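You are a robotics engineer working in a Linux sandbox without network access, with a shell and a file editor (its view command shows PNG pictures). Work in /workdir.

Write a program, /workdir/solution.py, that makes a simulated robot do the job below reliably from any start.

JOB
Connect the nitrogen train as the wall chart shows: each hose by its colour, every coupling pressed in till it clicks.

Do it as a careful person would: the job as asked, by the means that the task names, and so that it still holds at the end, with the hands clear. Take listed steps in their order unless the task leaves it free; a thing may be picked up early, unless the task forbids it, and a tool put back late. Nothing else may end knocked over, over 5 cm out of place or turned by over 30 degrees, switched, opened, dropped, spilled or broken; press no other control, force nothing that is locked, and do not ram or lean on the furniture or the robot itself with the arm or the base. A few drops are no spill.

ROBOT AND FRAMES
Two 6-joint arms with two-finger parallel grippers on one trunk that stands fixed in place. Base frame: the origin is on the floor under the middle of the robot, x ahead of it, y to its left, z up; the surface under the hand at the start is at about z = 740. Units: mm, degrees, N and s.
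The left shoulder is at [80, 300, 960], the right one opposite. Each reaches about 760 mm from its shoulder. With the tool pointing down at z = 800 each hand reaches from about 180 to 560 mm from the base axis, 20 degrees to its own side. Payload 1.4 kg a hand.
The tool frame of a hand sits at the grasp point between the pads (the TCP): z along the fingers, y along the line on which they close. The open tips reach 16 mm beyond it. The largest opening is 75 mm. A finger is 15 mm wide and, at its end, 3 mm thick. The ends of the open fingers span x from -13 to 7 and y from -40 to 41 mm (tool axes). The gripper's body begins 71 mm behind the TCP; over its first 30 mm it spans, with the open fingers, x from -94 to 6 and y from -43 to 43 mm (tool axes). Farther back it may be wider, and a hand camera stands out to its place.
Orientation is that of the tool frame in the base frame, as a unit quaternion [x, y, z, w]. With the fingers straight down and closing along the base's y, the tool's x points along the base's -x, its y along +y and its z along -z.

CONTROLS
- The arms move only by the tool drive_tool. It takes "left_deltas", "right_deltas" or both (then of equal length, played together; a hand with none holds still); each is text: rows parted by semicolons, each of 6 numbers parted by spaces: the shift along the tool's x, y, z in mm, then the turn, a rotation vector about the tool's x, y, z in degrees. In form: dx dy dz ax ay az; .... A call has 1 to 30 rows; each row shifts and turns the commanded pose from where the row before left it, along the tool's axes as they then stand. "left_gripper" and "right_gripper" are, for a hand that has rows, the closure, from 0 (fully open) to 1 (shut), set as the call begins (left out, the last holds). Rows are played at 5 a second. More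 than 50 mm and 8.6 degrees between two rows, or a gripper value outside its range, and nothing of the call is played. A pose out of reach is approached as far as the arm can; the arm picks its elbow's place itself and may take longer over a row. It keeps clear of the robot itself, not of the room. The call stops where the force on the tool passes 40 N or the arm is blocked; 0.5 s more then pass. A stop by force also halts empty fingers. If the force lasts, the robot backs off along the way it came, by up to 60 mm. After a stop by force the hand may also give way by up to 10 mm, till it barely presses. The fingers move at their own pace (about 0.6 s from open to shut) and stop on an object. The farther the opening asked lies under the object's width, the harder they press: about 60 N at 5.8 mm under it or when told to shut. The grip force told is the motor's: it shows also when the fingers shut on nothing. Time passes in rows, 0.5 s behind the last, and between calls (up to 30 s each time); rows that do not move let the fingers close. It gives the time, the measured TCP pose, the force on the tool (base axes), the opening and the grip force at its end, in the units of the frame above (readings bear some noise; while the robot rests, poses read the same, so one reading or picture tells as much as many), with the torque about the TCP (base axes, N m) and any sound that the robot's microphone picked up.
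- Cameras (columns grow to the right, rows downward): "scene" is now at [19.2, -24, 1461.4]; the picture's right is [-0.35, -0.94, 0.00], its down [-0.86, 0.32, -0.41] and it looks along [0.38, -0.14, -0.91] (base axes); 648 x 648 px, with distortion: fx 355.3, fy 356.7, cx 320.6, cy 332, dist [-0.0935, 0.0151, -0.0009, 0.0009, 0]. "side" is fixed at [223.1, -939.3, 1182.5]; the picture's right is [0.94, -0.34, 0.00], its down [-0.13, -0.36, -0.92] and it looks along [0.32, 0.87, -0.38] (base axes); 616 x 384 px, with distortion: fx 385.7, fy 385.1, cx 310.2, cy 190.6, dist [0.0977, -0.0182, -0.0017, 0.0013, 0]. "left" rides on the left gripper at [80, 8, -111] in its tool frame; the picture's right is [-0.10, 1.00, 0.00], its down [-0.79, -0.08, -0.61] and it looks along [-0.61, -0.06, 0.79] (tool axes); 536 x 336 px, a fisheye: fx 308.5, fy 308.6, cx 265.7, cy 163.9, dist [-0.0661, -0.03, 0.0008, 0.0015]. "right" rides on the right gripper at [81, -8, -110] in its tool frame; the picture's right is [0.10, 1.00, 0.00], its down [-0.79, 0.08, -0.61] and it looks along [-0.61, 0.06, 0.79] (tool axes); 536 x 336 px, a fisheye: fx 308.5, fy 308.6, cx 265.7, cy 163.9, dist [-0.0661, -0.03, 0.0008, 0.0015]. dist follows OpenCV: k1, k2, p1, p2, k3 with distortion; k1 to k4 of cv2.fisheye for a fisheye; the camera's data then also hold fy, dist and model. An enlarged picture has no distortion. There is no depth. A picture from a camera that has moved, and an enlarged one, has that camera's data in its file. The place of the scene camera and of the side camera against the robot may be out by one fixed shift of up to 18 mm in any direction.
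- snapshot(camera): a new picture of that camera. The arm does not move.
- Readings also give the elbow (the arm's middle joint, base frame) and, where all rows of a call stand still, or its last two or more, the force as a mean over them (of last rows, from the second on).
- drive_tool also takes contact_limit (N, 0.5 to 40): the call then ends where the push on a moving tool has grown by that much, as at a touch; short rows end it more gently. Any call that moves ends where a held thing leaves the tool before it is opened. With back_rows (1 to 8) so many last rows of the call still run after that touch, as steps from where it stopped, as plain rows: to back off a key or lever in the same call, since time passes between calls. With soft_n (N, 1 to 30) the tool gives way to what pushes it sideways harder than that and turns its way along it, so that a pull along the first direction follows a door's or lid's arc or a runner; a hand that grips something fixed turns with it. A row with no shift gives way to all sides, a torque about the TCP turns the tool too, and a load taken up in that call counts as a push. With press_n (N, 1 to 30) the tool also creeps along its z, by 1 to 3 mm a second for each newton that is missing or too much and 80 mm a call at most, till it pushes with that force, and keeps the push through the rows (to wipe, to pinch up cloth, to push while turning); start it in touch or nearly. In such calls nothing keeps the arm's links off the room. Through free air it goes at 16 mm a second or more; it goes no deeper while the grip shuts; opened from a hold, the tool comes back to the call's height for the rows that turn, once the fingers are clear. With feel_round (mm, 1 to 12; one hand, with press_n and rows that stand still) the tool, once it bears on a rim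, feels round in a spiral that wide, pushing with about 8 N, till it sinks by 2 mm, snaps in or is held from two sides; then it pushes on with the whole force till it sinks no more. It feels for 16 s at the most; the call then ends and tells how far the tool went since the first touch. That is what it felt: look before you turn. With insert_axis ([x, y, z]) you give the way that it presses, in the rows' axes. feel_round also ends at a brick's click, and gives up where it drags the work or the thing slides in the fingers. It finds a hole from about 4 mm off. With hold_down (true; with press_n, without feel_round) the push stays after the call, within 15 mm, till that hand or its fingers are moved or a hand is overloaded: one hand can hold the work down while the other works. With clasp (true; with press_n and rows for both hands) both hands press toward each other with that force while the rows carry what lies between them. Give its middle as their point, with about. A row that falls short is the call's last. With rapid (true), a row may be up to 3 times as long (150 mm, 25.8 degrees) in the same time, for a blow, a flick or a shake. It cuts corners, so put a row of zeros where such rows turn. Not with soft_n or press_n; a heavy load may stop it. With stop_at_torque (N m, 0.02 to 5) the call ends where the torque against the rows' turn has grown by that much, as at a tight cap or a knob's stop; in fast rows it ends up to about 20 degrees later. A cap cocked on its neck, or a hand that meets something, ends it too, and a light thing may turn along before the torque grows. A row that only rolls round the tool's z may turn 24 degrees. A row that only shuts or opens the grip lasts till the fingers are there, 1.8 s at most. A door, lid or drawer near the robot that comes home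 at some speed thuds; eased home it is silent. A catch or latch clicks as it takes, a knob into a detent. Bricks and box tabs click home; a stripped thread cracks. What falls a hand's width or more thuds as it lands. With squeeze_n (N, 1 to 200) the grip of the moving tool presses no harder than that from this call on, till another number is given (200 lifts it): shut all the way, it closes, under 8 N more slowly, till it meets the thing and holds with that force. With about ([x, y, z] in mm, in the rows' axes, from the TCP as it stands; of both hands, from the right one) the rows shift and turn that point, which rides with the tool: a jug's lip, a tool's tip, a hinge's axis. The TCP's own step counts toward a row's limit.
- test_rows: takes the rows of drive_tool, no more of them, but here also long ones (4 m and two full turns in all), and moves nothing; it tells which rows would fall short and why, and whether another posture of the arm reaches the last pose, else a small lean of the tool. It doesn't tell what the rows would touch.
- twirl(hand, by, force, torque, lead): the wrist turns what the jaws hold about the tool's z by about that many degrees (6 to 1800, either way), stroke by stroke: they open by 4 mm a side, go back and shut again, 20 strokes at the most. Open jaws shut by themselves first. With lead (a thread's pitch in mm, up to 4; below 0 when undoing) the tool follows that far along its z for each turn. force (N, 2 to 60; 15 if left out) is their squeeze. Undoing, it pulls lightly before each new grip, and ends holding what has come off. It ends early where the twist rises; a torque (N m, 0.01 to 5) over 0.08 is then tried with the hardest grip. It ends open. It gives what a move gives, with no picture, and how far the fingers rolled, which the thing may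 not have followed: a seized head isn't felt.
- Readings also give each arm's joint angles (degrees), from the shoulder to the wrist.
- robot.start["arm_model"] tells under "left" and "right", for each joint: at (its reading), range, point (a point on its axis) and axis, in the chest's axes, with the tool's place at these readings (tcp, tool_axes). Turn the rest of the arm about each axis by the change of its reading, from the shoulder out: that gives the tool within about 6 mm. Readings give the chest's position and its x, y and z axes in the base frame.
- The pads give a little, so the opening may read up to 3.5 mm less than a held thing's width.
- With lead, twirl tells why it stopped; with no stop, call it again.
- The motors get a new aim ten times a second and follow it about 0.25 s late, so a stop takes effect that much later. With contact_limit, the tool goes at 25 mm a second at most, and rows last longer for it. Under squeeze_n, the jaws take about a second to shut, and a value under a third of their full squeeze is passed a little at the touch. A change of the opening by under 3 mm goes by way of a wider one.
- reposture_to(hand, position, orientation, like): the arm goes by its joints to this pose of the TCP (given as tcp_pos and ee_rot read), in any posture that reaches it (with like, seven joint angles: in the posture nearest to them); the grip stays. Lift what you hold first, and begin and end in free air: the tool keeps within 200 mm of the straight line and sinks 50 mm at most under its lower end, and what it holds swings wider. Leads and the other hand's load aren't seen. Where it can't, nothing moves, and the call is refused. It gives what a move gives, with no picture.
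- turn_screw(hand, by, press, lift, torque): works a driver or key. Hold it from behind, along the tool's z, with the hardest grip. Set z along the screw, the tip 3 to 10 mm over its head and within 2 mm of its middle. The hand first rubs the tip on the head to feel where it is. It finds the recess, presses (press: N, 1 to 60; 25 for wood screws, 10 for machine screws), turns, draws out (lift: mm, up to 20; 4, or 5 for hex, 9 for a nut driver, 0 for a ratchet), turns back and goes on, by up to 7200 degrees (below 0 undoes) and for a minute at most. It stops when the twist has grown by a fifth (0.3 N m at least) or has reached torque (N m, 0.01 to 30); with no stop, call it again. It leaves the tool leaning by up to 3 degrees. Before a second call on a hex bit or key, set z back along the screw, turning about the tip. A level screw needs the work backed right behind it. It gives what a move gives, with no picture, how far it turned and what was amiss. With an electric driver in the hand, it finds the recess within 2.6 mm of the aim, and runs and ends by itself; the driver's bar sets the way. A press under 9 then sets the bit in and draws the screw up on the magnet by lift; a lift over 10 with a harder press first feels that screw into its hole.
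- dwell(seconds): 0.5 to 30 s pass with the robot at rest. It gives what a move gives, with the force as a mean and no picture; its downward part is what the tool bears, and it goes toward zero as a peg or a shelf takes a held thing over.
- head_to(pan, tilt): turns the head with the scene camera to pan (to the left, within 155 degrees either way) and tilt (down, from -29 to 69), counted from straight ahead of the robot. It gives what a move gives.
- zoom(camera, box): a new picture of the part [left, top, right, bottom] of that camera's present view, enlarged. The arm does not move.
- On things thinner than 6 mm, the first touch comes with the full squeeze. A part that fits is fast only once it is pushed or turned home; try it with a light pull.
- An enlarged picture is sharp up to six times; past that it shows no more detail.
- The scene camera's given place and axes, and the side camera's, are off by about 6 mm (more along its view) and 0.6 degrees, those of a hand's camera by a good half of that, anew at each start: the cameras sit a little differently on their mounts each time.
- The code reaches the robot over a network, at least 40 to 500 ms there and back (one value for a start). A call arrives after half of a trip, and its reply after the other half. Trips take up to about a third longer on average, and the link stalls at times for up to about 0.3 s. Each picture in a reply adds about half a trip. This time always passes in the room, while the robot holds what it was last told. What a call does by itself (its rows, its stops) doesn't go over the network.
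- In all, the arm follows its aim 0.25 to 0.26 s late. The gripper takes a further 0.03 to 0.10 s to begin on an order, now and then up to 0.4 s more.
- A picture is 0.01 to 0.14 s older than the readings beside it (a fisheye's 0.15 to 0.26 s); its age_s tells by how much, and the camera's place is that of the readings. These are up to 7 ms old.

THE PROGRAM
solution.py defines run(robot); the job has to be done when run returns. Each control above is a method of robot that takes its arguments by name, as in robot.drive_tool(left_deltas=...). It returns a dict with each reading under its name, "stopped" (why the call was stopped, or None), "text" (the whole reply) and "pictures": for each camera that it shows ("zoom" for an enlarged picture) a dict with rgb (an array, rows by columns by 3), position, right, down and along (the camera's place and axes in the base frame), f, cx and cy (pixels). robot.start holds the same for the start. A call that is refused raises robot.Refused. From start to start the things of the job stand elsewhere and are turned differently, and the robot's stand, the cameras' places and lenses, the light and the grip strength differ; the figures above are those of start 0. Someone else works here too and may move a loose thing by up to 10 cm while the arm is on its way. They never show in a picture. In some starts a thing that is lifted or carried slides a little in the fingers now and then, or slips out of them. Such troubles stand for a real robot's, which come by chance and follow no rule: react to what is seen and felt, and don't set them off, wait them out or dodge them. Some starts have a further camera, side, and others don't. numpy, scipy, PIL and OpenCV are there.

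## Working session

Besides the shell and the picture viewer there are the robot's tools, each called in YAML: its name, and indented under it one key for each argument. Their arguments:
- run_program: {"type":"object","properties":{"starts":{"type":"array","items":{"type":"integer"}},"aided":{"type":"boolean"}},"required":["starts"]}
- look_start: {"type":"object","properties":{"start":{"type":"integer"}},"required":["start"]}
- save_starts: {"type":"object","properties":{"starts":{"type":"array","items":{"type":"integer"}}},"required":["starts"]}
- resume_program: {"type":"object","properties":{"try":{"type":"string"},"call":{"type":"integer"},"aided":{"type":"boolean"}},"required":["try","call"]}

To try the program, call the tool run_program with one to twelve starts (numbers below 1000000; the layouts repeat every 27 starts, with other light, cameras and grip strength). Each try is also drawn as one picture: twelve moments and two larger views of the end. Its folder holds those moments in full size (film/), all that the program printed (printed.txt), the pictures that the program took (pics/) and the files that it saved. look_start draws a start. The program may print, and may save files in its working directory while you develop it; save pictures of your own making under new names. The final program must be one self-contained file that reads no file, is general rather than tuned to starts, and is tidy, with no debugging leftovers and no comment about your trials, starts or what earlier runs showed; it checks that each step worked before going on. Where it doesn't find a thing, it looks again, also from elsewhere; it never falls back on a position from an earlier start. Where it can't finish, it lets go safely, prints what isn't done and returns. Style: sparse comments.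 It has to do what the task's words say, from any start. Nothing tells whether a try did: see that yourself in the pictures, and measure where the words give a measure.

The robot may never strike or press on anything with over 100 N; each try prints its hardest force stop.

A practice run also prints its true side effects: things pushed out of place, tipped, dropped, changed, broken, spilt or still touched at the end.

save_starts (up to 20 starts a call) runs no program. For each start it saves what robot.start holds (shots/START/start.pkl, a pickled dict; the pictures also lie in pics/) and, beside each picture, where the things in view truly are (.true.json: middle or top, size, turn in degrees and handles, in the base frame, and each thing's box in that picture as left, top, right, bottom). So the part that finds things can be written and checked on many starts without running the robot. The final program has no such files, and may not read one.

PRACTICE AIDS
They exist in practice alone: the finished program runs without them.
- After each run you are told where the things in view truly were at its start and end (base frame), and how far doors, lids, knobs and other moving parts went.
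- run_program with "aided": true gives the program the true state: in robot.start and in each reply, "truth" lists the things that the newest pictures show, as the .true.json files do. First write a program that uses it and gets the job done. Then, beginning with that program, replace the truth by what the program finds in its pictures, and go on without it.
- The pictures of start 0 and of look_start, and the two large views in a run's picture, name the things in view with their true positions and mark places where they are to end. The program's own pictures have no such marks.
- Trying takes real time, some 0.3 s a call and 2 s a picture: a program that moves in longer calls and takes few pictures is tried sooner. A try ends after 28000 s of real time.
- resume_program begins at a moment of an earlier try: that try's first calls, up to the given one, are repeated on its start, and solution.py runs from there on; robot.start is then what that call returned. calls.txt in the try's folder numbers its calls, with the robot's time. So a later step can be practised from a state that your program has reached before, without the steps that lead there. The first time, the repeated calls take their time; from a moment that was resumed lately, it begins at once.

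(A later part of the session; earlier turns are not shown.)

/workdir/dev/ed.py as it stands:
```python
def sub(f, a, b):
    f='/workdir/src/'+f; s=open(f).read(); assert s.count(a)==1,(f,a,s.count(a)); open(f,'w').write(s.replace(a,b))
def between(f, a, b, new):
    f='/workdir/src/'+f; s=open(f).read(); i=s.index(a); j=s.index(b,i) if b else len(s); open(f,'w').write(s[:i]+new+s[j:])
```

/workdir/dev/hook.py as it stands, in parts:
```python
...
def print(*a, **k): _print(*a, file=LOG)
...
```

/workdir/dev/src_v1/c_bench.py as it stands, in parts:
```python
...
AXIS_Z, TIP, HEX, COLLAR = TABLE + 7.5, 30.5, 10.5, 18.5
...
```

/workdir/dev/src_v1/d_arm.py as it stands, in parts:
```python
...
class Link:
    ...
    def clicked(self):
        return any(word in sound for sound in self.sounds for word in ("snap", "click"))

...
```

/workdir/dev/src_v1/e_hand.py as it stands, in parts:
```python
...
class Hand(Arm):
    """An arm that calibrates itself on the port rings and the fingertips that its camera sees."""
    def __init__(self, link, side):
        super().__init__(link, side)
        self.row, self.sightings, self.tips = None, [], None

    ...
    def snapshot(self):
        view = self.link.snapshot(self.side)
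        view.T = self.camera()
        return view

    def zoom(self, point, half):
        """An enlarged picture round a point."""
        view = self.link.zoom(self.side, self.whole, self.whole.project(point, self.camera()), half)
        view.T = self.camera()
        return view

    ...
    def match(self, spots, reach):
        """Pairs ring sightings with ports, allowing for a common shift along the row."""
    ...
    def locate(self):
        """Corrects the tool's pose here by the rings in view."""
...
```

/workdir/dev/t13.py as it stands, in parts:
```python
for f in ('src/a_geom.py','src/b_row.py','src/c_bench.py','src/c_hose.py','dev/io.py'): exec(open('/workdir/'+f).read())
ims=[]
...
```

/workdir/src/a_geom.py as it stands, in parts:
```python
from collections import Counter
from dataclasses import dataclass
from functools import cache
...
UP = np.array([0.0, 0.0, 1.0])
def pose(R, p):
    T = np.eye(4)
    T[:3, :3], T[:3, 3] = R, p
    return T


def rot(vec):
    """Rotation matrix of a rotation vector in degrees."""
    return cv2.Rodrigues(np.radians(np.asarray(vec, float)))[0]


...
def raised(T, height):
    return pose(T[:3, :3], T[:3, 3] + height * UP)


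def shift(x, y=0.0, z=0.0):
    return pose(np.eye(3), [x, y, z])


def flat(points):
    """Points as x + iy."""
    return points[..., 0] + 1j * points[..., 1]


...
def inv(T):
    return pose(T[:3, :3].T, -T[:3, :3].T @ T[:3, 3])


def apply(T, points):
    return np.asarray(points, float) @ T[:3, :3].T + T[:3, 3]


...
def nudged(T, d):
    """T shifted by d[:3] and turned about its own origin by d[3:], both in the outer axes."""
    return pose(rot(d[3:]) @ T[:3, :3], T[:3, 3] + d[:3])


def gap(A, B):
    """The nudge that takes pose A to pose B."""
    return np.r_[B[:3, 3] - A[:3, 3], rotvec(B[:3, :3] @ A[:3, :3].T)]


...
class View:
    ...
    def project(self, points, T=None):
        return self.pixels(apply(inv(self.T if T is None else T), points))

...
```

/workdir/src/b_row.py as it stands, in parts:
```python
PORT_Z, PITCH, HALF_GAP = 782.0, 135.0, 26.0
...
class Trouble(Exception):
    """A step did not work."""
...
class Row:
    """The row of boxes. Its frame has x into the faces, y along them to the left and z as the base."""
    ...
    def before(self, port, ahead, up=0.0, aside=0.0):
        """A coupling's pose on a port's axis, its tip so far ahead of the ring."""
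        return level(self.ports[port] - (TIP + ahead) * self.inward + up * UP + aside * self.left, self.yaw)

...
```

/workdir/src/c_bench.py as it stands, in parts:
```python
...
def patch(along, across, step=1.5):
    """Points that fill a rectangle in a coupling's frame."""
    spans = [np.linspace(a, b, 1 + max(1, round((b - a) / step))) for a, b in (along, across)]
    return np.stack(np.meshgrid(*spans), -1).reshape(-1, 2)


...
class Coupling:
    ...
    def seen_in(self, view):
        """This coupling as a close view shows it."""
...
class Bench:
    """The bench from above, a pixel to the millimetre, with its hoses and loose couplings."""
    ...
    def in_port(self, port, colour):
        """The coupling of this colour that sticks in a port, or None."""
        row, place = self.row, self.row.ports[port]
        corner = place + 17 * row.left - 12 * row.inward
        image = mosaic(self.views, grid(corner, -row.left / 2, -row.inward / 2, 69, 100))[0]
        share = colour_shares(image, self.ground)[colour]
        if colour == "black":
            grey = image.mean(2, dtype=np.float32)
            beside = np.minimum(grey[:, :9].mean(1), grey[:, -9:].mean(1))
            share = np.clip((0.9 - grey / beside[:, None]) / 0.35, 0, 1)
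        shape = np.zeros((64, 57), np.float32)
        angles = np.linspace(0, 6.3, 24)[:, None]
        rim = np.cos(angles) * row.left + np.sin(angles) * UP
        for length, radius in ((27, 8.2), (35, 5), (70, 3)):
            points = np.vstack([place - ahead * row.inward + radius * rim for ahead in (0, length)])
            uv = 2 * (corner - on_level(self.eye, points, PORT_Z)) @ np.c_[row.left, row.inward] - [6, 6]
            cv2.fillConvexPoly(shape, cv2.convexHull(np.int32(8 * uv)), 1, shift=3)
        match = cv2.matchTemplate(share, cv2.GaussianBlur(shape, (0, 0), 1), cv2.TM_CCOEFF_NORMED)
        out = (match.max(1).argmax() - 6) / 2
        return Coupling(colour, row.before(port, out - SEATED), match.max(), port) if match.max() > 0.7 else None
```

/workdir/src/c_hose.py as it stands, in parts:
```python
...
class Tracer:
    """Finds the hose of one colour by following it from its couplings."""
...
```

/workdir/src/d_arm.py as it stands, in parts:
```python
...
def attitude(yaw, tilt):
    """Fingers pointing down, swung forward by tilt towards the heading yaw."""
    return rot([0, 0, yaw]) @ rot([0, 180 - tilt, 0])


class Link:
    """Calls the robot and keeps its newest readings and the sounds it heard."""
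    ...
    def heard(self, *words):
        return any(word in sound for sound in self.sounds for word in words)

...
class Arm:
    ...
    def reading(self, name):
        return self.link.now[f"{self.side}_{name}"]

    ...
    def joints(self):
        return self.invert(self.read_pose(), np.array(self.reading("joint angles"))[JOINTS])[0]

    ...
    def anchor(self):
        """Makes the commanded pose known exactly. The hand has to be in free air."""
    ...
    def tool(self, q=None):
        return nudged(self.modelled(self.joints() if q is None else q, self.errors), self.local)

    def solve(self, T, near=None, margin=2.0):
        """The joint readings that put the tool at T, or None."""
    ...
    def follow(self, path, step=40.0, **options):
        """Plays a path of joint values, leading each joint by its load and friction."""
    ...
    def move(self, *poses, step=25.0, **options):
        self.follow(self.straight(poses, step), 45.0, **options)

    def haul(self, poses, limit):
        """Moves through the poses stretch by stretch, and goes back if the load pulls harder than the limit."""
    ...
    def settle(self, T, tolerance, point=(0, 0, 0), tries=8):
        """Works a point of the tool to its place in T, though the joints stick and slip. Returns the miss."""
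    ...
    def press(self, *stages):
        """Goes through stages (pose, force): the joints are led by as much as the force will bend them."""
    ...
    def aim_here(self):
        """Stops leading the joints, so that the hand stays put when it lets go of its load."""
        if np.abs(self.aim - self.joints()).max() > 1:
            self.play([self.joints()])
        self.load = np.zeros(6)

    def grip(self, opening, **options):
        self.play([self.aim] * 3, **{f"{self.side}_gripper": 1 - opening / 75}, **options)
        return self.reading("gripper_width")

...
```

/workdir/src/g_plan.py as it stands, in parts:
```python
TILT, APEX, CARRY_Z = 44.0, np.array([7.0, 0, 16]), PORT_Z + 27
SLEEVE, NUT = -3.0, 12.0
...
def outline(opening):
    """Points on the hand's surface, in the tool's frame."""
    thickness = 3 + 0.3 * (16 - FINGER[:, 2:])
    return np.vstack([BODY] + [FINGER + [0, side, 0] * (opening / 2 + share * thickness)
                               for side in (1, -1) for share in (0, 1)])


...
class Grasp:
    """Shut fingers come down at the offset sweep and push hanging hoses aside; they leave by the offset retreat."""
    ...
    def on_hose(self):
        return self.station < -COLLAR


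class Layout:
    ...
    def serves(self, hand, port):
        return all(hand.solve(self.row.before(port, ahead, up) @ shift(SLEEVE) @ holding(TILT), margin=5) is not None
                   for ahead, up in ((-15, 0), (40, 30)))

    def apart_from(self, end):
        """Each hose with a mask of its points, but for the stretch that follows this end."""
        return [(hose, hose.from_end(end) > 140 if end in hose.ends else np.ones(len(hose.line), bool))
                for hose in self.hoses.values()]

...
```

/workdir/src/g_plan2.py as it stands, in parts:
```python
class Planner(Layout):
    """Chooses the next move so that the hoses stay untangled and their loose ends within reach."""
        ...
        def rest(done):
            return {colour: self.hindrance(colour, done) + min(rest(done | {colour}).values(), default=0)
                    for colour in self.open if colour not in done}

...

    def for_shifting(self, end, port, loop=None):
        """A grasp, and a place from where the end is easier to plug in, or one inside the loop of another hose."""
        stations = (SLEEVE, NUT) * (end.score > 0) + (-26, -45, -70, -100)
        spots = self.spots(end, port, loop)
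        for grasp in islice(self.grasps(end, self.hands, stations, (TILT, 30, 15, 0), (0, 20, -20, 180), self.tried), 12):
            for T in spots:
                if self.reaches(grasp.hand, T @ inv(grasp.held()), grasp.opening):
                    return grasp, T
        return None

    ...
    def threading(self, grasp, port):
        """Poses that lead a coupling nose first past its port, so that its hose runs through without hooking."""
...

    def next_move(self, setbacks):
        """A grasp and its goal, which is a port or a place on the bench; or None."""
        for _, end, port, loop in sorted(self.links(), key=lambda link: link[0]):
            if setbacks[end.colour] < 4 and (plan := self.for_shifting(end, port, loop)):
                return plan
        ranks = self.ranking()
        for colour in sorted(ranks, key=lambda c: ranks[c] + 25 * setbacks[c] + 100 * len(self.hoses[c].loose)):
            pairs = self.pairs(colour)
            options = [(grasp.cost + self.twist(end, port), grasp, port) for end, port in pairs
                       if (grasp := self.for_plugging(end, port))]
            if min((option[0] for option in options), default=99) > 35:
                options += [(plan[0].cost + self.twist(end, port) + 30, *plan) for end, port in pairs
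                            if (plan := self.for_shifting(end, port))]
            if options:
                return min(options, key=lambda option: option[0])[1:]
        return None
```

```bash
cd /workdir && cat src/h_job.py dev/hook.py dev/io.py dev/xlib.py dev/x3.py dev/x5.py
```

```text
SEARCH = ((0, 0), (0, 3), (0, -3), (3, 0), (-3, 0), (3, 3.5), (-3, 3.5), (3, -3.5), (-3, -3.5), (0, 6.5), (0, -6.5))
PUSHES = ((21, 0), (24, 5), (26, -4), (29, 2))


class Job:
    def __init__(self, robot):
        self.link = Link(robot)
        self.hands = [Hand(self.link, side) for side in ("left", "right")]
        self.row, self.whole, self.busy = None, None, None
        self.wanted, self.plugged, self.tried, self.setbacks = {}, {}, [], Counter()

    def park(self, hand):
        if np.abs(hand.aim - hand.rest).max() > 3:
            self.travel(hand, hand.rest)
        hand.anchor()

    def travel(self, hand, goal, **options):
        """Takes an empty hand through free air, by way of a drawn-in posture where the direct way is tight."""
        def room(q):
            points = apply(hand.tool(q), outline(40))
            return min(np.min(self.row.ahead(points[points[:, 2] < 960]), initial=99), points[:, 2].min() - PORT_Z)

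        start = hand.joints()
        hand.local = np.zeros(6)
        waypoints = [goal]
        if self.row is not None:
            least = min(room(start), room(goal), 30) - 2
            drawn_in = [np.r_[q[0], hand.rest[1:]] for q in (start, goal)]
            ways = [[goal], [drawn_in[1], goal], [drawn_in[0], goal], [*drawn_in, goal]]
            rooms = [min(room(q) for a, b in zip([start, *way], way) for q in np.linspace(a, b, 12)) for way in ways]
            waypoints = ways[int(np.argmax(np.minimum(rooms, least)))]
        path = [q for a, b in zip([start, *waypoints], waypoints) for q in hand.between(a, b, 38, 6.5)]
        hand.follow(path, 48, **options)

    def scene(self, points, half):
        """Enlarged scene pictures round the points, each about half millimetres to either side."""
        views = []
        for point in points:
            pixels = half * self.whole.f[0] / apply(inv(self.whole.T), point)[2]
            views.append(self.link.zoom("scene", self.whole, self.whole.project(point), pixels))
            views[-1].T[2, 3] += self.row.eye_lift if self.row else 0
        return views

    def find_row(self):
        self.link("head_to", pan=-8, tilt=58)
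        self.whole = self.link.snapshot("scene")
        self.row = Row(self.scene([np.array([480.0, y, 780]) for y in (330, -60, -450)], 230))
        for hand in self.hands:
            hand.row = self.row

    def read_chart(self):
        self.wanted = {"blue": (0, 2), "red": (1, 3), "yellow": (4, 7), "green": (5, 8), "black": (6, 9)}

    def calibrate(self, hand):
        outer = self.row.ports[0 if hand.sign > 0 else -1, 1]
        shots = []
        for extra in (0, 1, 2):
            for share, ahead, z, yaw, tilt in ((0.95, 185, 870, 10, 0), (0.85, 125, 860, 0, 30), (0.65, 95, 825, 30, 44),
                                               (0.1, 95, 830, 0, 46), (0.25, 130, 850, -35, 35), (0.4, 180, 860, -10, 3),
                                               (0.7, 175, 840, -15, 0), (0.6, 90, 825, -30, 44)):
                place = [self.row.T[0, 3] - ahead - 8 * extra, share * outer + hand.sign * 22 * extra, z + 10 * extra]
                q = hand.solve(pose(attitude(hand.sign * yaw, tilt), place))
                if q is not None:
                    self.travel(hand, q, **{f"{hand.side}_gripper": 0})
                    shots.append((hand.joints(), hand.snapshot()))
            if hand.calibrate(shots):
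                return self.park(hand)
        raise Trouble(f"the {hand.side} hand's camera could not be calibrated")

    def open_ports(self, colour):
        return [port for port in self.wanted[colour] if port not in self.plugged]

    def survey(self):
        for hand in self.hands:
            self.park(hand)
        span = np.linspace(self.row.y[0] - 40, self.row.y[-1] + 40, 3)
        bench = Bench(self.scene([apply(self.row.T, [-120, y, AXIS_Z]) for y in span], 215), self.row)
        seated = [on_level(bench.eye, self.before(port, -12)[:3, 3], AXIS_Z) for port in self.plugged]
        loose = []
        for colour in self.wanted:
            found = [c for c in bench.couplings(colour) if all(np.linalg.norm(c.place - p) > 16 for p in seated)]
            loose += found[:len(self.open_ports(colour))]
        return Planner(bench, self.hands, loose, self.wanted, self.plugged, self.tried)

    def pick(self, grasp):
        hand = grasp.hand
        self.travel(hand, hand.solve(raised(grasp.tool(), 55), margin=0), **{f"{hand.side}_gripper": 1 - grasp.opening / 75})
        hand.locate()
        self.tried.append(grasp.tool())
        seen = grasp.coupling.seen_in(hand.zoom(grasp.coupling.place, 60))
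        if seen.score < 0.5:
            raise Trouble(f"the {seen.colour} coupling is not where it was seen")
        T = grasp.tool()
        if grasp.sweep is not None:
            # Shut fingers slip past a hanging hose, and push it away as they slide back and open.
            start = nudged(T, np.r_[grasp.sweep * grasp.coupling.T[:3, 0], 0, 0, 0])
            hand.move(raised(start, 50), step=15, **{f"{hand.side}_gripper": 0.98})
            hand.move(raised(start, 18), raised(T, 18), step=7)
            hand.grip(grasp.opening)
        hand.move(raised(T, 14), step=15)
        hand.settle(raised(T, 13), [2.5, 2, 3], APEX)
        hand.move(raised(T, 0.7), step=5)
        if np.any(np.abs(hand.settle(T, [2.5, 2.5, 1.2], APEX, tries=5)) > [6, 6, 3.5]):
            raise Trouble("the fingers did not get down beside the coupling")
        width = hand.grip(0, squeeze_n=200 if grasp.station > -HEX else 20)
        if not (11 < width < 18.5 if grasp.station > -HEX else 2 < width < 11):
            raise Trouble(f"the fingers closed to {width} mm")

    def before(self, port, ahead, up=0.0, aside=0.0):
        """A coupling's pose on a port's axis, its tip so far ahead of the ring."""
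        return level(self.row.ports[port] - (TIP + ahead) * self.row.inward + up * UP + aside * self.row.left, self.row.yaw)

    def carry(self, hand, held, *goals):
        """Lifts the held coupling over the others and takes it to the goals."""
        here = hand.tool() @ held
        back = max(0, 65 - self.row.ahead(here[:3, 3]))
        lifted = nudged(here, np.r_[-back * self.row.inward + (CARRY_Z - here[2, 3]) * UP, 0, 0, 0])
        hand.move(*(T @ inv(held) for T in (lifted, *goals)), step=18)
        if hand.reading("gripper_width") < 11:
            raise Trouble("the coupling slipped out of the fingers")

    def insert(self, hand, held, port, aside, up):
        """Tries the hole with a light push and, if the stem goes in, presses on. Tells whether it latched."""
        def at(deep, rock=0):
            T = self.before(port, -deep, up, aside) @ pose(np.eye(3), [TIP - 6, 0, 0])
            return T @ pose(rot([0, -rock, 0]), [0, 0, 0]) @ pose(np.eye(3), [6 - TIP, 0, 0]) @ inv(held)

        def push(*stages):
            try:
                hand.press(*((T, force * self.row.inward) for T, force in stages))
            except Trouble:
                if hand.reading("gripper_width") < 11:
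                    raise
            return depth()

        def depth():
            return -self.row.ahead(apply(hand.tool(), tip))

        tip = apply(held, [TIP, 0, 0])
        hand.move(at(-5), step=8)
        hand.settle(at(-4), [2, 1.1, 1.1], tip, tries=6)
        self.link.sounds.clear()
        load = hand.load
        hand.move(at(3), step=2.5)
        hand.load = load
        touch = push((at(max(depth(), 1) + 2), 3))
        if push((at(touch + 6), 12), (at(touch + 6), 12.1), (at(touch + 5), 7)) - touch > 3.2:
            for force, rock in PUSHES:
                # The push is eased off within the call, as a call that ends in it counts as blocked.
                home = at(touch + 9 + 0.25 * force, rock)
                push((at(touch + 7, rock), 8), (home, force), (home, force + 0.1), (at(touch + 9, rock), 0))
                if self.link.clicked():
                    break
        else:
            push((at(touch), 0))
        if self.link.clicked():
            return True
        hand.move(at(-5), step=5)
        return False

    def plug(self, grasp, port):
        hand, held = grasp.hand, grasp.held()
        if len(self.open_ports(grasp.coupling.colour)) == 1:
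            # The hose of a second end comes down from its port and lifts the coupling's rear.
            held = held @ pose(rot([0, 3, 0]), [0, 0, 1.0])
        self.pick(grasp)
        self.carry(hand, held, self.before(port, 30, CARRY_Z - PORT_Z), self.before(port, 26, -6))
        hand.settle(self.before(port, 26, -7) @ inv(held), [5, 2.5, 3], apply(held, [TIP, 0, 0]), tries=4)
        hand.locate()
        if not any(self.insert(hand, held, port, aside, up) for aside, up in SEARCH):
            spot = level(grasp.coupling.place, grasp.coupling.heading + grasp.turn)
            self.carry(hand, held, raised(spot, CARRY_Z - AXIS_Z), raised(spot, 3))
            raise Trouble("the coupling did not click")
        self.plugged[port] = grasp.coupling.colour
        self.release(hand, 30)

    def release(self, hand, opening):
        hand.aim_here()
        hand.grip(opening)
        T = hand.tool()
        hand.move(nudged(T, np.r_[max(0, PORT_Z + 65 - T[2, 3]) * UP - 12 * self.row.inward, 0, 0, 0]), step=15)

    def shift(self, grasp, spot):
        hand, held = grasp.hand, grasp.held()
        self.pick(grasp)
        hand.move(raised(hand.tool(), 22), raised(spot @ inv(held), 22), raised(spot @ inv(held), 2), step=12)
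        self.release(hand, grasp.opening)

    def choose(self, planner):
        """The next move: a hose once begun is finished, and one that can't be taken is laid out before it is covered."""
        options = []
        for colour, order_cost in planner.order_costs().items():
            pairs = planner.pairs(colour)
            fixed = [port for port in self.wanted[colour] if port in self.plugged]
            rank = order_cost + 60 * self.setbacks[colour] - 500 * len(fixed)
            direct = [(grasp, port) for coupling, port in pairs
                      if (grasp := planner.for_plugging(coupling, port)) and grasp.cost < 45]
            ways = {port: abs(coupling.place[1] - self.row.ports[port, 1]) for coupling, port in pairs}
            for grasp, port in direct:
                cost = grasp.cost + 0.15 * (max(ways.values()) - ways[port]) + 10 * (grasp.sweep is not None)
                options.append((rank + cost, self.plug, grasp, port))
            if not direct:
                for coupling, port in pairs:
                    if plan := planner.for_shifting(coupling, port, *fixed):
                        options.append((rank + plan[0].cost - 20, self.shift, *plan))
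        if not options:
            raise Trouble("no coupling can be taken")
        return min(options, key=lambda option: option[0])[1:]

    def step(self):
        action, grasp, target = self.choose(self.survey())
        try:
            action(grasp, target)
        except Trouble:
            self.setbacks[grasp.coupling.colour] += 1
            self.release(grasp.hand, 32)
            raise
        self.setbacks[grasp.coupling.colour] += action == self.shift

    def work(self):
        for hand in self.hands:
            self.park(hand)
        self.find_row()
        self.read_chart()
        for hand in self.hands:
            self.calibrate(hand)
        failures = 0
        for _ in range(24):
            if len(self.plugged) == 10 or failures > 4:
                break
            try:
                self.step()
            except Trouble as trouble:
                print(trouble)
                failures += 1
        self.survey()


def run(robot):
    Job(robot).work()


# ---- dev logging ----
import pickle, time, os, sys
np.set_printoptions(precision=1, suppress=True, linewidth=200)
DEV = dict(truth=[], n=0, shots=[], job=None, off=np.zeros(3), benches=[])
def _true(colour, near):
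    c = [t for t in DEV['truth'] if t['name'] == colour + ' coupling']
    if not c: return None
    t = min(c, key=lambda t: np.linalg.norm(np.array(t['centre']) + DEV['off'] - near))
    return np.r_[np.array(t['centre']) + DEV['off'], wrap(t['yaw'] + 90), t['tilt'] - 90]
LOG = open('log.txt', 'w', buffering=1)
_print = print
def print(*a, **k): _print(*a, file=LOG)
def _say(*a): print('[%d %.0fs]' % (DEV['n'], DEV['job'].link.now['time']), *a)
def _wrap(cls, name, after=None, before=None):
    f = getattr(cls, name)
    def g(self, *a, **k):
        if before: before(self, *a, **k)
        n = DEV['n']; r = f(self, *a, **k); DEV['calls'] = DEV['n'] - n
        if after: after(self, r, *a, **k)
        return r
    setattr(cls, name, g)
def _call(self, r, name, **k):
    DEV['n'] += 1
    if r.get('truth'): DEV['truth'] = r['truth']
    if r.get('heard') or r.get('stopped') or 'out of reach' in r['text']:
        _say('  !', r.get('heard'), r.get('stopped'), [v for k, v in r.items() if 'out of reach' in k])
def _state(self, name, **k):
    j = DEV['job']
    hands = [{a: (list(b) if a == 'sightings' else b) for a, b in h.__dict__.items() if a not in ('link', 'row', 'whole')} for h in j.hands]
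    g = DEV.get('g')
    DEV.setdefault('states', {})[DEV['n']] = dict(hands=hands, row=j.row and dict(j.row.__dict__), off=DEV['off'],
        job={a: (b.copy() if hasattr(b, 'copy') else b) for a, b in j.__dict__.items() if a not in ('link', 'hands', 'row', 'whole', 'busy')},
        whole=getattr(j, 'whole', None) and j.whole.__dict__,
        g=g and dict(g.__dict__, hand=g.hand.side, coupling=dict(g.coupling.__dict__)))
def _make(cls, d):
    o = cls.__new__(cls); o.__dict__.update(d); return o
def restore(robot, run, n):
    st = pickle.load(open('/workdir/shots/%d/start.pkl' % (int(run.split('start')[1]) % 27), 'rb'))
    S = pickle.load(open('/workdir/runs/%s/states.pkl' % run, 'rb'))[n]
    now = robot.start; job = DEV['job'] = Job(type('R', (), dict(start=st))); job.link.robot, job.link.now = robot, now
    job.__dict__.update(S['job']); job.row = _make(Row, S['row']); job.whole = _make(View, S['whole']); DEV['n'] = n; DEV['off'] = S['off']; DEV['benches'].append(0)
    DEV['truth'] = now.get('truth', [])
    for h, d in zip(job.hands, S['hands']): h.__dict__.update(d); h.row = job.row
    if S['g']: DEV['g'] = _make(Grasp, dict(S['g'], hand=job.hands[S['g']['hand'] == 'right'], coupling=_make(Coupling, S['g']['coupling'])))
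    return job
_wrap(Link, '__call__', _call, _state)
def _survey(self, p):
    if not DEV['benches'] and DEV['truth']:
        for _ in range(2):
            DEV['off'][:2] += np.median([(c.place + 6 * c.T[:3, 0] - _true(c.colour, c.place)[:3])[:2] for c in p.loose], 0)
        _say('scene offset', DEV['off'])
    DEV['benches'].append(p.bench.image)
    im = p.bench.image.copy()
    for c in p.loose:
        a, b = p.bench.pixels(apply(c.T, [[0, 0, 0], [40, 0, 0]])[:, :2]).astype(int); cv2.line(im, tuple(map(int, a)), tuple(map(int, b)), (255, 0, 255), 1)
    cv2.imwrite('bench%02d.jpg' % len(DEV['benches']), im[..., ::-1])
    _say('SURVEY', len(DEV['benches']), ' '.join('%s(%.0f,%.0f,%.0f|%.2f)' % (c.colour[:3], self.row.ahead(c.place), c.place[1], c.heading, c.score) for c in p.loose))
_wrap(Job, 'survey', _survey)
def _g(g): return '%s %s y%.0f st%.0f tilt%.0f turn%.0f open%.0f clutter%.0f' % (g.hand.side, g.coupling.colour, g.coupling.place[1], g.station, g.tilt, g.turn, g.opening, g.clutter) + ' cost%.0f sweep %s' % (g.cost, g.sweep)
def _set(self, g, x):
    DEV['g'] = g; _say('PLUG' if np.ndim(x) == 0 else 'SHIFT', _g(g), x if np.ndim(x) == 0 else x[:2, 3])
_wrap(Job, 'plug', before=_set); _wrap(Job, 'shift', before=_set)
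def _inhand(hand):
    g = DEV['g']; B = hand.tool() @ g.held(); t = _true(g.coupling.colour, B[:3, 3])
    if t is None: return ''
    return 'true-nominal', inv(B)[:3, :3] @ (t[:3] - apply(B, [6, 0, 0])), 'yaw %.0f pitch %.0f' % (wrap(t[3] - np.degrees(np.arctan2(B[1, 0], B[0, 0]))), -t[4] - np.degrees(np.arcsin(B[2, 0])))
def _settle(self, ok, T, tol, point=(0, 0, 0), **k):
    (DEV['calls'] > 2 or tol[1] < 1.5) and _say('   settle', DEV['calls'], ok, 'load', self.load, *(_inhand(self) if self.reading('gripper_width') < 19 else ()))
_wrap(Arm, 'settle', _settle)
_wrap(Arm, 'grip', lambda self, w, o, **k: o == 0 and _say('   grip', w, 'F', self.reading('force'), *_inhand(self)))
def _press(self, r, *stages):
    g = DEV['g']; B = self.tool() @ g.held(); t = _true(g.coupling.colour, B[:3, 3])
    DEV.setdefault('pr', []).append('%.0fN:%.1f/%s' % (max(F @ self.row.inward for T, F in stages), -self.row.ahead(apply(B, [TIP, 0, 0])), '%.0f' % (24.5 - self.row.ahead(t[:3])) if t is not None else ''))
    if len(DEV['pr']) == 1: DEV['pr'].insert(0, str((apply(B, [TIP, 0, 0]) - apply(stages[0][0] @ g.held(), [TIP, 0, 0]))[1:]))
_wrap(Arm, 'press', _press)
_wrap(Job, 'insert', lambda self, ok, hand, held, port, *o: _say('   INSERT', port, o, ok, ' '.join(DEV.pop('pr', []))))
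def _seen(self, c, view):
    t = _true(c.colour, c.place); f = lambda c: np.r_[c.T[:3, :3].T @ (t[:3] - apply(c.T, [6, 0, 0])), wrap(t[3] - c.heading), -t[4]]
    _say('   seen %.2f' % c.score, self.T[:3, :3].T @ (c.place - self.place), c.heading - self.heading, *(('err before', f(self), 'after', f(c)) if t is not None else ()))
_wrap(Coupling, 'seen_in', _seen)
_wrap(Hand, 'calibrate', lambda self, ok, shots: _say('calib', self.side, ok, len(shots), [len(s[0]) for s in self.sightings], self.errors))
_wrap(Hand, 'locate', lambda self, v: np.abs(self.local).max() > 1.5 and _say('   locate', len(self.sightings[-1][0]), self.local))
def _zoom(self, v, point, half):
    g = DEV['g']
    DEV['shots'].append(dict(n=DEV['n'], side=self.side, view=dict(v.__dict__), tool=self.tool(), width=self.reading('gripper_width'), colour=g.coupling.colour,
        lying=g.coupling.T, held=g.held(), truth=_true(g.coupling.colour, point), point=point, ports=self.row.ports, rowT=self.row.T))
_wrap(Hand, 'zoom', _zoom)
def run(robot):
    job = DEV['job'] = Job(robot); t = time.time()
    try: job.work()
    finally:
        sys.stdout.flush()
        pickle.dump(DEV['shots'], open('shots.pkl', 'wb')); pickle.dump(DEV['states'], open('states.pkl', 'wb')); _say('plugged', job.plugged, 'real', round(time.time() - t)); _print('plugged', len(job.plugged), dict(job.setbacks), 'real', round(time.time() - t))
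import json, glob, pickle, os, time
np.set_printoptions(precision=2,suppress=True,linewidth=200)
def load(f):
    d=json.load(open(f[:-4]+'.json')); d['rgb']=cv2.imread(f)[...,::-1]; return View(d)
def truth(s):
    t={}
    for cn in ('scene','left','right','side'):
        f=f'/workdir/shots/{s%27}/pics/000_{cn}.true.json'
        if os.path.exists(f):
            for x in json.load(open(f))['things']:
                if 'coupling' in x['name']: t[(x['name'].split()[0],)+tuple(x['centre'])]=x['yaw']+90
    return [(k[0],np.array(k[1:]),v) for k,v in t.items()]
def save(name,im): cv2.imwrite('/workdir/v/'+name+'.png',im[...,::-1] if im.ndim==3 else im)
SEEN=(0,1,2,3,4,5,6,7,8,10,11,12,13,14,16,17,18,19,20,21,22,23,25,26)
def layout(s):
    d=sorted(glob.glob(f'/workdir/runs/013_start{s}')+glob.glob(f'/workdir/runs/02[23]_start{s}'))[-1]
    V=[load(f) for f in sorted(glob.glob(d+'/pics/*zoom.png'))]
    row=Row(V[:3])
    for v in V: v.T[2,3]+=row.eye_lift
    return row,V

def pic(job, tag, y, half=200):
    v = job.scene([apply(job.row.T, [-100, y, AXIS_Z])], half)[0]
    DEV['k'] = DEV.get('k', 0) + 1
    im = mosaic([v], grid(apply(job.row.T, [20, y + 210, 770]), -job.row.left, -job.row.inward, 420, 280))[0].copy()
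    cv2.putText(im, tag, (4, 272), 0, 0.55, (255, 255, 0), 1); cv2.imwrite('x%02d.png' % DEV['k'], im[..., ::-1])
def show(hand, tag): _say(tag, 'load', hand.load, 'F', hand.reading('force'), *_inhand(hand))
def run(robot):
    job = restore(robot, '020_start0', 792); g = DEV['g']; hand = g.hand; port = 0; held = g.held(); row = job.row; y = -100
    pic(job, 'start', y)
    job.pick(g); pic(job, 'picked', y)
    here = hand.tool() @ held; at = apply(inv(row.T), here[:3, 3])
    def go(tag, ahead, yy, z, turn):
        hand.move(level(apply(row.T, [-ahead, yy, z]), row.yaw + turn) @ inv(held), step=12); show(hand, tag); pic(job, tag, y)
    go('lift', -at[0] - 10, at[1], 795, 30)
    go('yaw', 75, at[1] + 30, 809, 60)
    go('over', 75, -30, 809, 65)
    go('past', 75, 40, 805, 65)
    go('far', 75, 80, 800, 65)
    go('back', 70, 20, 795, 30)
    go('port', 58, 0, 785, 0)
    hand.settle(job.before(port, 26, -7) @ inv(held), [5, 2.5, 3], apply(held, [TIP, 0, 0]), tries=4); hand.locate()
    any(job.insert(hand, held, port, aside, up) for aside, up in SEARCH)
    job.plugged[port] = 'blue'; job.release(hand, 30); job.park(hand); pic(job, 'end', y)
    job.step(); job.park(hand); pic(job, 'end2', y)
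def run(robot):
    job = restore(robot, '020_start0', 792); hand = job.hands[1]; port = 7; row = job.row
    job.scene([apply(row.T, [-30, y, PORT_Z]) for y in np.linspace(row.y[0] - 40, row.y[-1] + 40, 5)[1:-1]], 160)
    c = Coupling('yellow', job.before(port, -9), 1); g = DEV['g'] = Grasp(hand, c, SLEEVE, TILT, 0, 30, 0, 0); held = g.held(); T = g.tool()
    def st(tag):
        B = hand.tool() @ held; t = _true('yellow', B[:3, 3])
        _say(tag, 'true depth %.1f' % (24.5 - row.ahead(t[:3])), 'own %.1f' % -row.ahead(apply(B, [TIP, 0, 0])), 'F', hand.reading('force'), hand.reading('gripper_width'))
    job.travel(hand, hand.solve(raised(T, 50), margin=0), right_gripper=0.6); hand.locate()
    hand.move(raised(T, 14), step=15); hand.settle(raised(T, 13), [2.5, 2, 3], APEX); hand.move(T, step=5); hand.settle(T, [2, 1.5, 1.5], APEX); st('open')
    hand.grip(0, squeeze_n=200); st('shut')
    def push(F, deep):
        try: hand.press((job.before(port, -deep) @ inv(held), F * row.inward), (job.before(port, -deep) @ inv(held), 1.01 * F * row.inward), (job.before(port, -deep) @ inv(held), 0.3 * F * row.inward))
        except Trouble as e: print(e)
        st('push %d' % F)
    push(-4, 6); push(-7, 4); push(10, 10); push(21, 15)
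    for F in (-6, -10, -14, -18, -22, -26, -30): push(F, 12 + 0.25 * F)
```

```bash
cd /workdir && cat > src/g_plug.py <<'EOF'


PUSHES = ((21, 0), (24, 5), (26, -4), (29, 2))


class Insertion:
    """A held coupling at its port. Offsets from the port's axis are aside + i up, as the hand reckons them."""

    def __init__(self, hand, held, port):
        self.hand, self.held, self.port, self.row = hand, held, port, hand.row
        self.tip, self.offset = apply(held, [TIP, 0, 0]), 0j

    def at(self, deep, rock=0):
        T = self.row.before(self.port, -deep, self.offset.imag, self.offset.real)
        return T @ shift(TIP - 6) @ pose(rot([0, -rock, 0]), [0, 0, 0]) @ shift(6 - TIP) @ inv(self.held)

    def depth(self):
        return self.row.depth(self.hand.tool() @ self.held)

    def off_axis(self):
        d = apply(self.hand.tool(), self.tip) - self.row.ports[self.port]
        return complex(d @ self.row.left, d[2])

    def push(self, *stages):
        """Pushes through stages (pose, force), which a stop may cut short, and returns the depth."""
        with suppress(Trouble):
            self.hand.press(*((T, force * self.row.inward) for T, force in stages))
        if self.hand.reading("gripper_width") < 11:
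            raise Trouble("the coupling slipped out of the fingers")
        return self.depth()

    def press_home(self, touch, pushes=PUSHES):
        """Presses harder and harder, rocking a little, till the latch clicks."""
        for force, rock in pushes:
            # The push is eased off within the call, as a call that ends in it counts as blocked.
            home = self.at(touch + 9 + 0.25 * force, rock)
            self.push((self.at(touch + 7, rock), 8), (home, force), (home, force + 0.1), (self.at(touch + 9, rock), 0))
            if self.hand.link.heard("snap", "click"):
                break

    def probe(self):
        """Tries the hole with a light push and, if the stem goes in, presses on. Returns the offset tried."""
        hand = self.hand
        hand.move(self.at(-5), step=8)
        hand.settle(self.at(-4), [2, 1.1, 1.1], self.tip, tries=6)
        load = hand.load
        hand.move(self.at(3), step=2.5)
        hand.load = load
        touch = self.push((self.at(max(self.depth(), 1) + 2), 3))
        tried = self.off_axis()
        if self.push((self.at(touch + 6), 12), (self.at(touch + 6), 12.1), (self.at(touch + 5), 7)) - touch > 3.2:
            self.press_home(touch)
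        else:
            self.push((self.at(touch), 0))
        return tried

    def seek(self):
        """Tries where the hole is likeliest, given this hand's earlier finds and the misses so far."""
        hand = self.hand
        self.offset = sum(hand.finds) / (len(hand.finds) + 0.7)
        places = self.offset + flat(patch((-10, 10), (-10, 10), 0.5)).reshape(41, 41)
        odds = (1 + ((places - self.offset).real / 4.5) ** 2 + ((places - self.offset).imag / 5.5) ** 2) ** -3
        hand.settle(nudged(self.at(-26), np.r_[-7 * UP, 0, 0, 0]), [5, 2.5, 3], self.tip, tries=4)
        hand.locate()
        hand.link.sounds.clear()
        for _ in range(12):
            tried = self.probe()
            if hand.link.heard("snap", "click"):
                hand.finds.append(tried)
                return True
            hand.move(self.at(-5), step=5)
            odds *= 1 - 0.85 / (1 + (np.abs(places - tried) / 2.3) ** 6)
            self.offset = places.flat[cv2.GaussianBlur(odds, (0, 0), 2.5).argmax()]
        return False
EOF
cat > src/h_job.py <<'EOF'


class Job:
    def __init__(self, robot):
        self.link = Link(robot)
        self.hands = [Hand(self.link, side) for side in ("left", "right")]
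        self.row, self.whole, self.wanted = None, None, {}
        self.clicked, self.pressed, self.setbacks = set(), Counter(), Counter()
        self.tried, self.doubted = [], []

    def park(self, hand):
        if np.abs(hand.aim - hand.rest).max() > 3:
            self.travel(hand, hand.rest)
        hand.anchor()

    def travel(self, hand, goal, **options):
        """Takes an empty hand through free air, by way of a drawn-in posture where the direct way is tight."""
        def room(q):
            points = apply(hand.tool(q), outline(40))
            return min(np.min(self.row.ahead(points[points[:, 2] < 960]), initial=99), points[:, 2].min() - PORT_Z)

        start = hand.joints()
        hand.local = np.zeros(6)
        waypoints = [goal]
        if self.row is not None:
            least = min(room(start), room(goal), 30) - 2
            drawn_in = [np.r_[q[0], hand.rest[1:]] for q in (start, goal)]
            ways = [[goal], [drawn_in[1], goal], [drawn_in[0], goal], [*drawn_in, goal]]
            rooms = [min(room(q) for a, b in zip([start, *way], way) for q in np.linspace(a, b, 12)) for way in ways]
            waypoints = ways[int(np.argmax(np.minimum(rooms, least)))]
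        path = [q for a, b in zip([start, *waypoints], waypoints) for q in hand.between(a, b, 38, 6.5)]
        hand.follow(path, 48, **options)

    def scene(self, points, half):
        """Enlarged scene pictures round the points, each about half millimetres to either side."""
        views = []
        for point in points:
            pixels = half * self.whole.f[0] / apply(inv(self.whole.T), point)[2]
            views.append(self.link.zoom("scene", self.whole, self.whole.project(point), pixels))
            views[-1].T[2, 3] += self.row.eye_lift if self.row else 0
        return views

    def find_row(self):
        self.link("head_to", pan=-8, tilt=58)
        self.whole = self.link.snapshot("scene")
        self.row = Row(self.scene([np.array([480.0, y, 780]) for y in (330, -60, -450)], 230))
        for hand in self.hands:
            hand.row = self.row

    def read_chart(self):
        self.wanted = {"blue": (0, 2), "red": (1, 3), "yellow": (4, 7), "green": (5, 8), "black": (6, 9)}

    def calibrate(self, hand):
        outer = self.row.ports[0 if hand.sign > 0 else -1, 1]
        shots = []
        for extra in (0, 1, 2):
            for share, ahead, z, yaw, tilt in ((0.95, 185, 870, 10, 0), (0.85, 125, 860, 0, 30), (0.65, 95, 825, 30, 44),
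                                               (0.1, 95, 830, 0, 46), (0.25, 130, 850, -35, 35), (0.4, 180, 860, -10, 3),
                                               (0.7, 175, 840, -15, 0), (0.6, 90, 825, -30, 44)):
                place = [self.row.T[0, 3] - ahead - 8 * extra, share * outer + hand.sign * 22 * extra, z + 10 * extra]
                q = hand.solve(pose(attitude(hand.sign * yaw, tilt), place))
                if q is not None:
                    self.travel(hand, q, **{f"{hand.side}_gripper": 0})
                    shots.append((hand.joints(), hand.snapshot()))
            if hand.calibrate(shots):
                return self.park(hand)
        raise Trouble(f"the {hand.side} hand's camera could not be calibrated")

    def survey(self):
        """Looks at the bench and the ports with both hands out of the way."""
        for hand in self.hands:
            self.park(hand)
        span = np.linspace(self.row.y[0] - 40, self.row.y[-1] + 40, 3)
        bench = Bench(self.scene([apply(self.row.T, [-120, y, AXIS_Z]) for y in span], 215), self.row)
        hoses, taken = {}, set()
        for colour, ports in self.wanted.items():
            seated = [end for port in ports
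                      if (end := bench.in_port(port, colour)).score > (0.5 if port in self.clicked else 0.7)]
            taken.update(end.port for end in seated)
            if hose := Tracer(bench, colour).hose(seated):
                hoses[colour] = hose
        self.clicked &= taken
        return Planner(bench, hoses, self.wanted, self.hands, self.tried)

    def confirm(self, grasp):
        """Checks with the hand's camera that a coupling still lies there, unless two surveys agree that it does."""
        end = grasp.coupling
        if end.port is None and end.score and not any(np.abs(gap(T, end.T)).max() < 5 for T in self.doubted):
            seen = end.seen_in(grasp.hand.zoom(end.place, 60))
            if seen.score < 0.5 or np.any(np.abs(gap(np.eye(4), inv(end.T) @ seen.T)[[0, 1, 5]]) > [7, 4, 10]):
                self.doubted.append(end.T)
                return False
        return True

    def pick(self, grasp):
        """Takes hold of a coupling or its hose. Returns False if the bench needs another look first."""
        hand, T = grasp.hand, grasp.tool()
        opening = grasp.opening if grasp.sweep is None else 1.5
        self.travel(hand, hand.solve(raised(T, 55), margin=0), **{f"{hand.side}_gripper": 1 - grasp.opening / 75})
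        hand.locate()
        if not self.confirm(grasp):
            return False
        self.tried.append(T)
        if grasp.sweep is not None:
            hand.move(grasp.tool(grasp.sweep, 52), step=15, **{f"{hand.side}_gripper": 1 - opening / 75})
            hand.move(grasp.tool(grasp.sweep, 17), raised(T, 17), step=7)
            hand.grip(grasp.opening)
        hand.move(raised(T, 14), step=15)
        hand.settle(raised(T, 13), [2.5, 2, 3], APEX)
        hand.move(raised(T, 0.7), step=5)
        if np.any(np.abs(hand.settle(T, [2.5, 2.5, 1.2], APEX, tries=5)) > [6, 6, 3.5]):
            raise Trouble(f"the fingers did not get down beside the {grasp.coupling.colour} coupling")
        width = hand.grip(0, squeeze_n=20 if grasp.on_hose() else 200)
        if not (2 < width < 11 if grasp.on_hose() else 11 < width < 18.5):
            raise Trouble(f"the fingers missed the {grasp.coupling.colour} coupling")
        return True

    def carry(self, grasp, poses):
        held = inv(grasp.held())
        grasp.hand.haul([T @ held for T in poses], min(6 + 3 * self.setbacks[grasp.coupling.colour], 12))

    def plug(self, grasp, port, route, last):
        held = grasp.held()
        if last:
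            # The hose of a second end comes down from its port and lifts the coupling's rear.
            held = held @ pose(rot([0, 3, 0]), [0, 0, 1.0])
        self.carry(grasp, route)
        if not Insertion(grasp.hand, held, port).seek():
            grasp.hand.move(*(T @ inv(grasp.held()) for T in route[::-1]), raised(grasp.tool(), 3), step=17)
            raise Trouble(f"the {grasp.coupling.colour} coupling did not click")
        self.clicked.add(port)

    def press_in(self, grasp):
        """Presses home a coupling that sticks in its port."""
        port = grasp.coupling.port
        insertion = Insertion(grasp.hand, grasp.held(), port)
        insertion.offset = insertion.off_axis()
        self.link.sounds.clear()
        insertion.press_home(3, PUSHES[:1] if port in self.clicked else PUSHES)
        if self.link.heard("snap", "click"):
            self.clicked.add(port)

    def release(self, hand, opening):
        hand.aim_here()
        hand.grip(opening)
        T = hand.tool()
        hand.move(nudged(T, np.r_[max(0, PORT_Z + 65 - T[2, 3]) * UP - 12 * self.row.inward, 0, 0, 0]), step=15)

    def unseated(self, planner):
        """The couplings in ports that have not clicked, or that stand out."""
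        return [end for hose in planner.hoses.values() for end in hose.ends if end.port is not None
                and (self.pressed[end.port] < 2 and self.row.depth(end.T) < 10.3 if end.port in self.clicked
                     else self.pressed[end.port] < 4)]

    def step(self, planner):
        """Makes one move. Returns False if there is none to make."""
        for end in self.unseated(planner):
            self.pressed[end.port] += 1
            if grasp := planner.for_pressing(end):
                return self.perform(grasp, self.press_in)
        if not (move := planner.next_move(self.setbacks)):
            return False
        grasp, goal = move
        if np.ndim(goal):
            return self.perform(grasp, self.lay, planner.route_to_spot(grasp, goal))
        last = len(planner.hoses[grasp.coupling.colour].loose) == 1
        return self.perform(grasp, self.plug, goal, planner.route_to_port(grasp, goal), last)

    def lay(self, grasp, route):
        self.carry(grasp, route)
        self.setbacks[grasp.coupling.colour] += 0.5

    def perform(self, grasp, action, *arguments):
        try:
            if not self.pick(grasp):
                return True
            action(grasp, *arguments)
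        except Trouble as trouble:
            print(f"{trouble}; trying again")
            self.setbacks[grasp.coupling.colour] += 1
        with suppress(Trouble):
            self.release(grasp.hand, grasp.opening)
        return True

    def work(self):
        for hand in self.hands:
            self.park(hand)
        self.find_row()
        self.read_chart()
        for hand in self.hands:
            self.calibrate(hand)
        for _ in range(26):
            if not self.step(self.survey()) or sum(self.setbacks.values()) > 7:
                break
        self.survey()


def run(robot):
    Job(robot).work()
EOF
python3 - <<'EOF'
exec(open('/workdir/dev/ed.py').read())
sub('src/a_geom.py','from dataclasses import dataclass','from contextlib import suppress\nfrom dataclasses import dataclass')
sub('src/e_hand.py','self.row, self.sightings, self.tips = None, [], None','self.row, self.sightings, self.tips, self.finds = None, [], None, []')
sub('src/c_bench.py','"""The coupling of this colour that sticks in a port, or None."""','"""A coupling of this colour in a port, as deep as fits best; its score tells whether it is there."""')
sub('src/c_bench.py',', match.max(), port) if match.max() > 0.7 else None',', match.max(), port)')
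sub('src/g_plan2.py','''    def for_shifting(''','''    def for_pressing(self, end):
        hands = [hand for hand in self.hands if self.serves(hand, end.port)]
        hands.sort(key=lambda hand: -hand.sign * end.place[1])
        return Grasp(hands[0], end, SLEEVE, end.T @ shift(SLEEVE)) if hands else None

    def for_shifting(''')
sub('src/g_plan2.py','''    def next_move(''','''    def lift(self, grasp, z):
        """The poses by which a coupling comes out from under hanging hoses and up to a height."""
        poses = [grasp.tool(grasp.retreat, 4) @ grasp.held()]
        back = max(0, 65 - self.row.ahead(poses[0][:3, 3])) if z > PORT_Z else 0
        return poses + [nudged(poses[0], np.r_[(z - poses[0][2, 3]) * UP - back * self.row.inward, 0, 0, 0])]

    def route_to_port(self, grasp, port):
        return [*self.lift(grasp, CARRY_Z), *self.threading(grasp, port),
                self.row.before(port, 30, CARRY_Z - PORT_Z), self.row.before(port, 26, -6)]

    def route_to_spot(self, grasp, spot):
        way = np.linspace(flat(grasp.coupling.place), flat(spot[:3, 3]), 12)[:, None]
        hanging = np.concatenate([hose.points[mask & (hose.points[:, 2] >= 755)]
                                  for hose, mask in self.apart_from(grasp.coupling)])
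        z = CARRY_Z if np.any(np.abs(way - flat(hanging)) < 35) else AXIS_Z + 24
        return [*self.lift(grasp, z), raised(spot, z - AXIS_Z), raised(spot, 2)]

    def next_move(''')
EOF
cat dev/ed.py; ls src; cat dev/t13.py
```

```text
def sub(f, a, b):
    f='/workdir/src/'+f; s=open(f).read(); assert s.count(a)==1,(f,a,s.count(a)); open(f,'w').write(s.replace(a,b))
def between(f, a, b, new):
    f='/workdir/src/'+f; s=open(f).read(); i=s.index(a); j=s.index(b,i) if b else len(s); open(f,'w').write(s[:i]+new+s[j:])
a_geom.py
b_row.py
c_bench.py
c_hose.py
d_arm.py
e_hand.py
g_plan.py
g_plan2.py
g_plug.py
h_job.py
for f in ('src/a_geom.py','src/b_row.py','src/c_bench.py','src/c_hose.py','dev/io.py'): exec(open('/workdir/'+f).read())
ims=[]
def show(tag,B,seated):
    t=time.time(); H=[Tracer(B,k).hose([c for c in seated if c.colour==k]) for k in B.shares]; t=time.time()-t; im=B.image.copy()
    for h in H:
        uv=B.pixels(h.line); cv2.polylines(im,[np.int32(uv*16)],False,(255,255,255),1,cv2.LINE_AA,4); cv2.circle(im,tuple(map(int,uv[0])),4,(255,0,255),-1)
        if h.upper_end(): cv2.circle(im,tuple(map(int,B.pixels(flat(h.upper_end().place)))),12,(0,255,255),1)
    X=[(a.colour[:3],b.colour[:3],*[list(map(int,x)) for x in a.crossings(b)]) for a,b in combinations(H,2) if any(a.crossings(b))]
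    print(tag,'t%.1f'%t,' '.join('%.2f/%.2f'%(h.score,min(e.score for e in h.ends)) for h in H),X)
    cv2.putText(im,str(tag),(140,330),0,0.8,(255,255,0),2); return im[:,110:-110]
for s in SEEN:
    row,V=layout(s); B=Bench(V[-3:],row); im=show(s,B,[])
    assert not any(B.in_port(p,k) for p in range(10) for k in B.shares)
    if s in (4,7,8,14): ims.append(im)
W={"blue": (0, 2), "red": (1, 3), "yellow": (4, 7), "green": (5, 8), "black": (6, 9)}
for d in ('020_start0','019_start1','019_start2'):
    V=[v for v in [load(f) for f in sorted(glob.glob(f'/workdir/runs/{d}/pics/*zoom.png'))] if v.T[2,3]>1300]
    row=Row(V[:3])
    for v in V: v.T[2,3]+=row.eye_lift
    for k in range(6,len(V)-2,3):
        B=Bench(V[k:k+3],row); S=[c for col in W for p in W[col] if (c:=B.in_port(p,col))]
        print('    ',' '.join('%d:%.1f/%.2f'%(c.port,row.depth(c.T),c.score) for c in S))
        im=show(d[:3]+d[-1]+':%d'%(k//3),B,S)
        if (d[2]=='0' and k//3 in (2,4,6,8,10,11,13,14)) or (d[2]!='0' and k>=len(V)-6): ims.append(im)
ims=[cv2.resize(i,None,fx=0.7,fy=0.7,interpolation=cv2.INTER_AREA) for i in ims]; ims+=[ims[0]*0]*(-len(ims)%3)
save('a',np.vstack([np.hstack(ims[i:i+3]) for i in range(0,len(ims),3)]))Traceback (most recent call last):
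  File "<stdin>", line 2, in <module>
  File "<string>", line 2, in sub
FileNotFoundError: [Errno 2] No such file or directory: '/workdir/src/src/a_geom.py'
```

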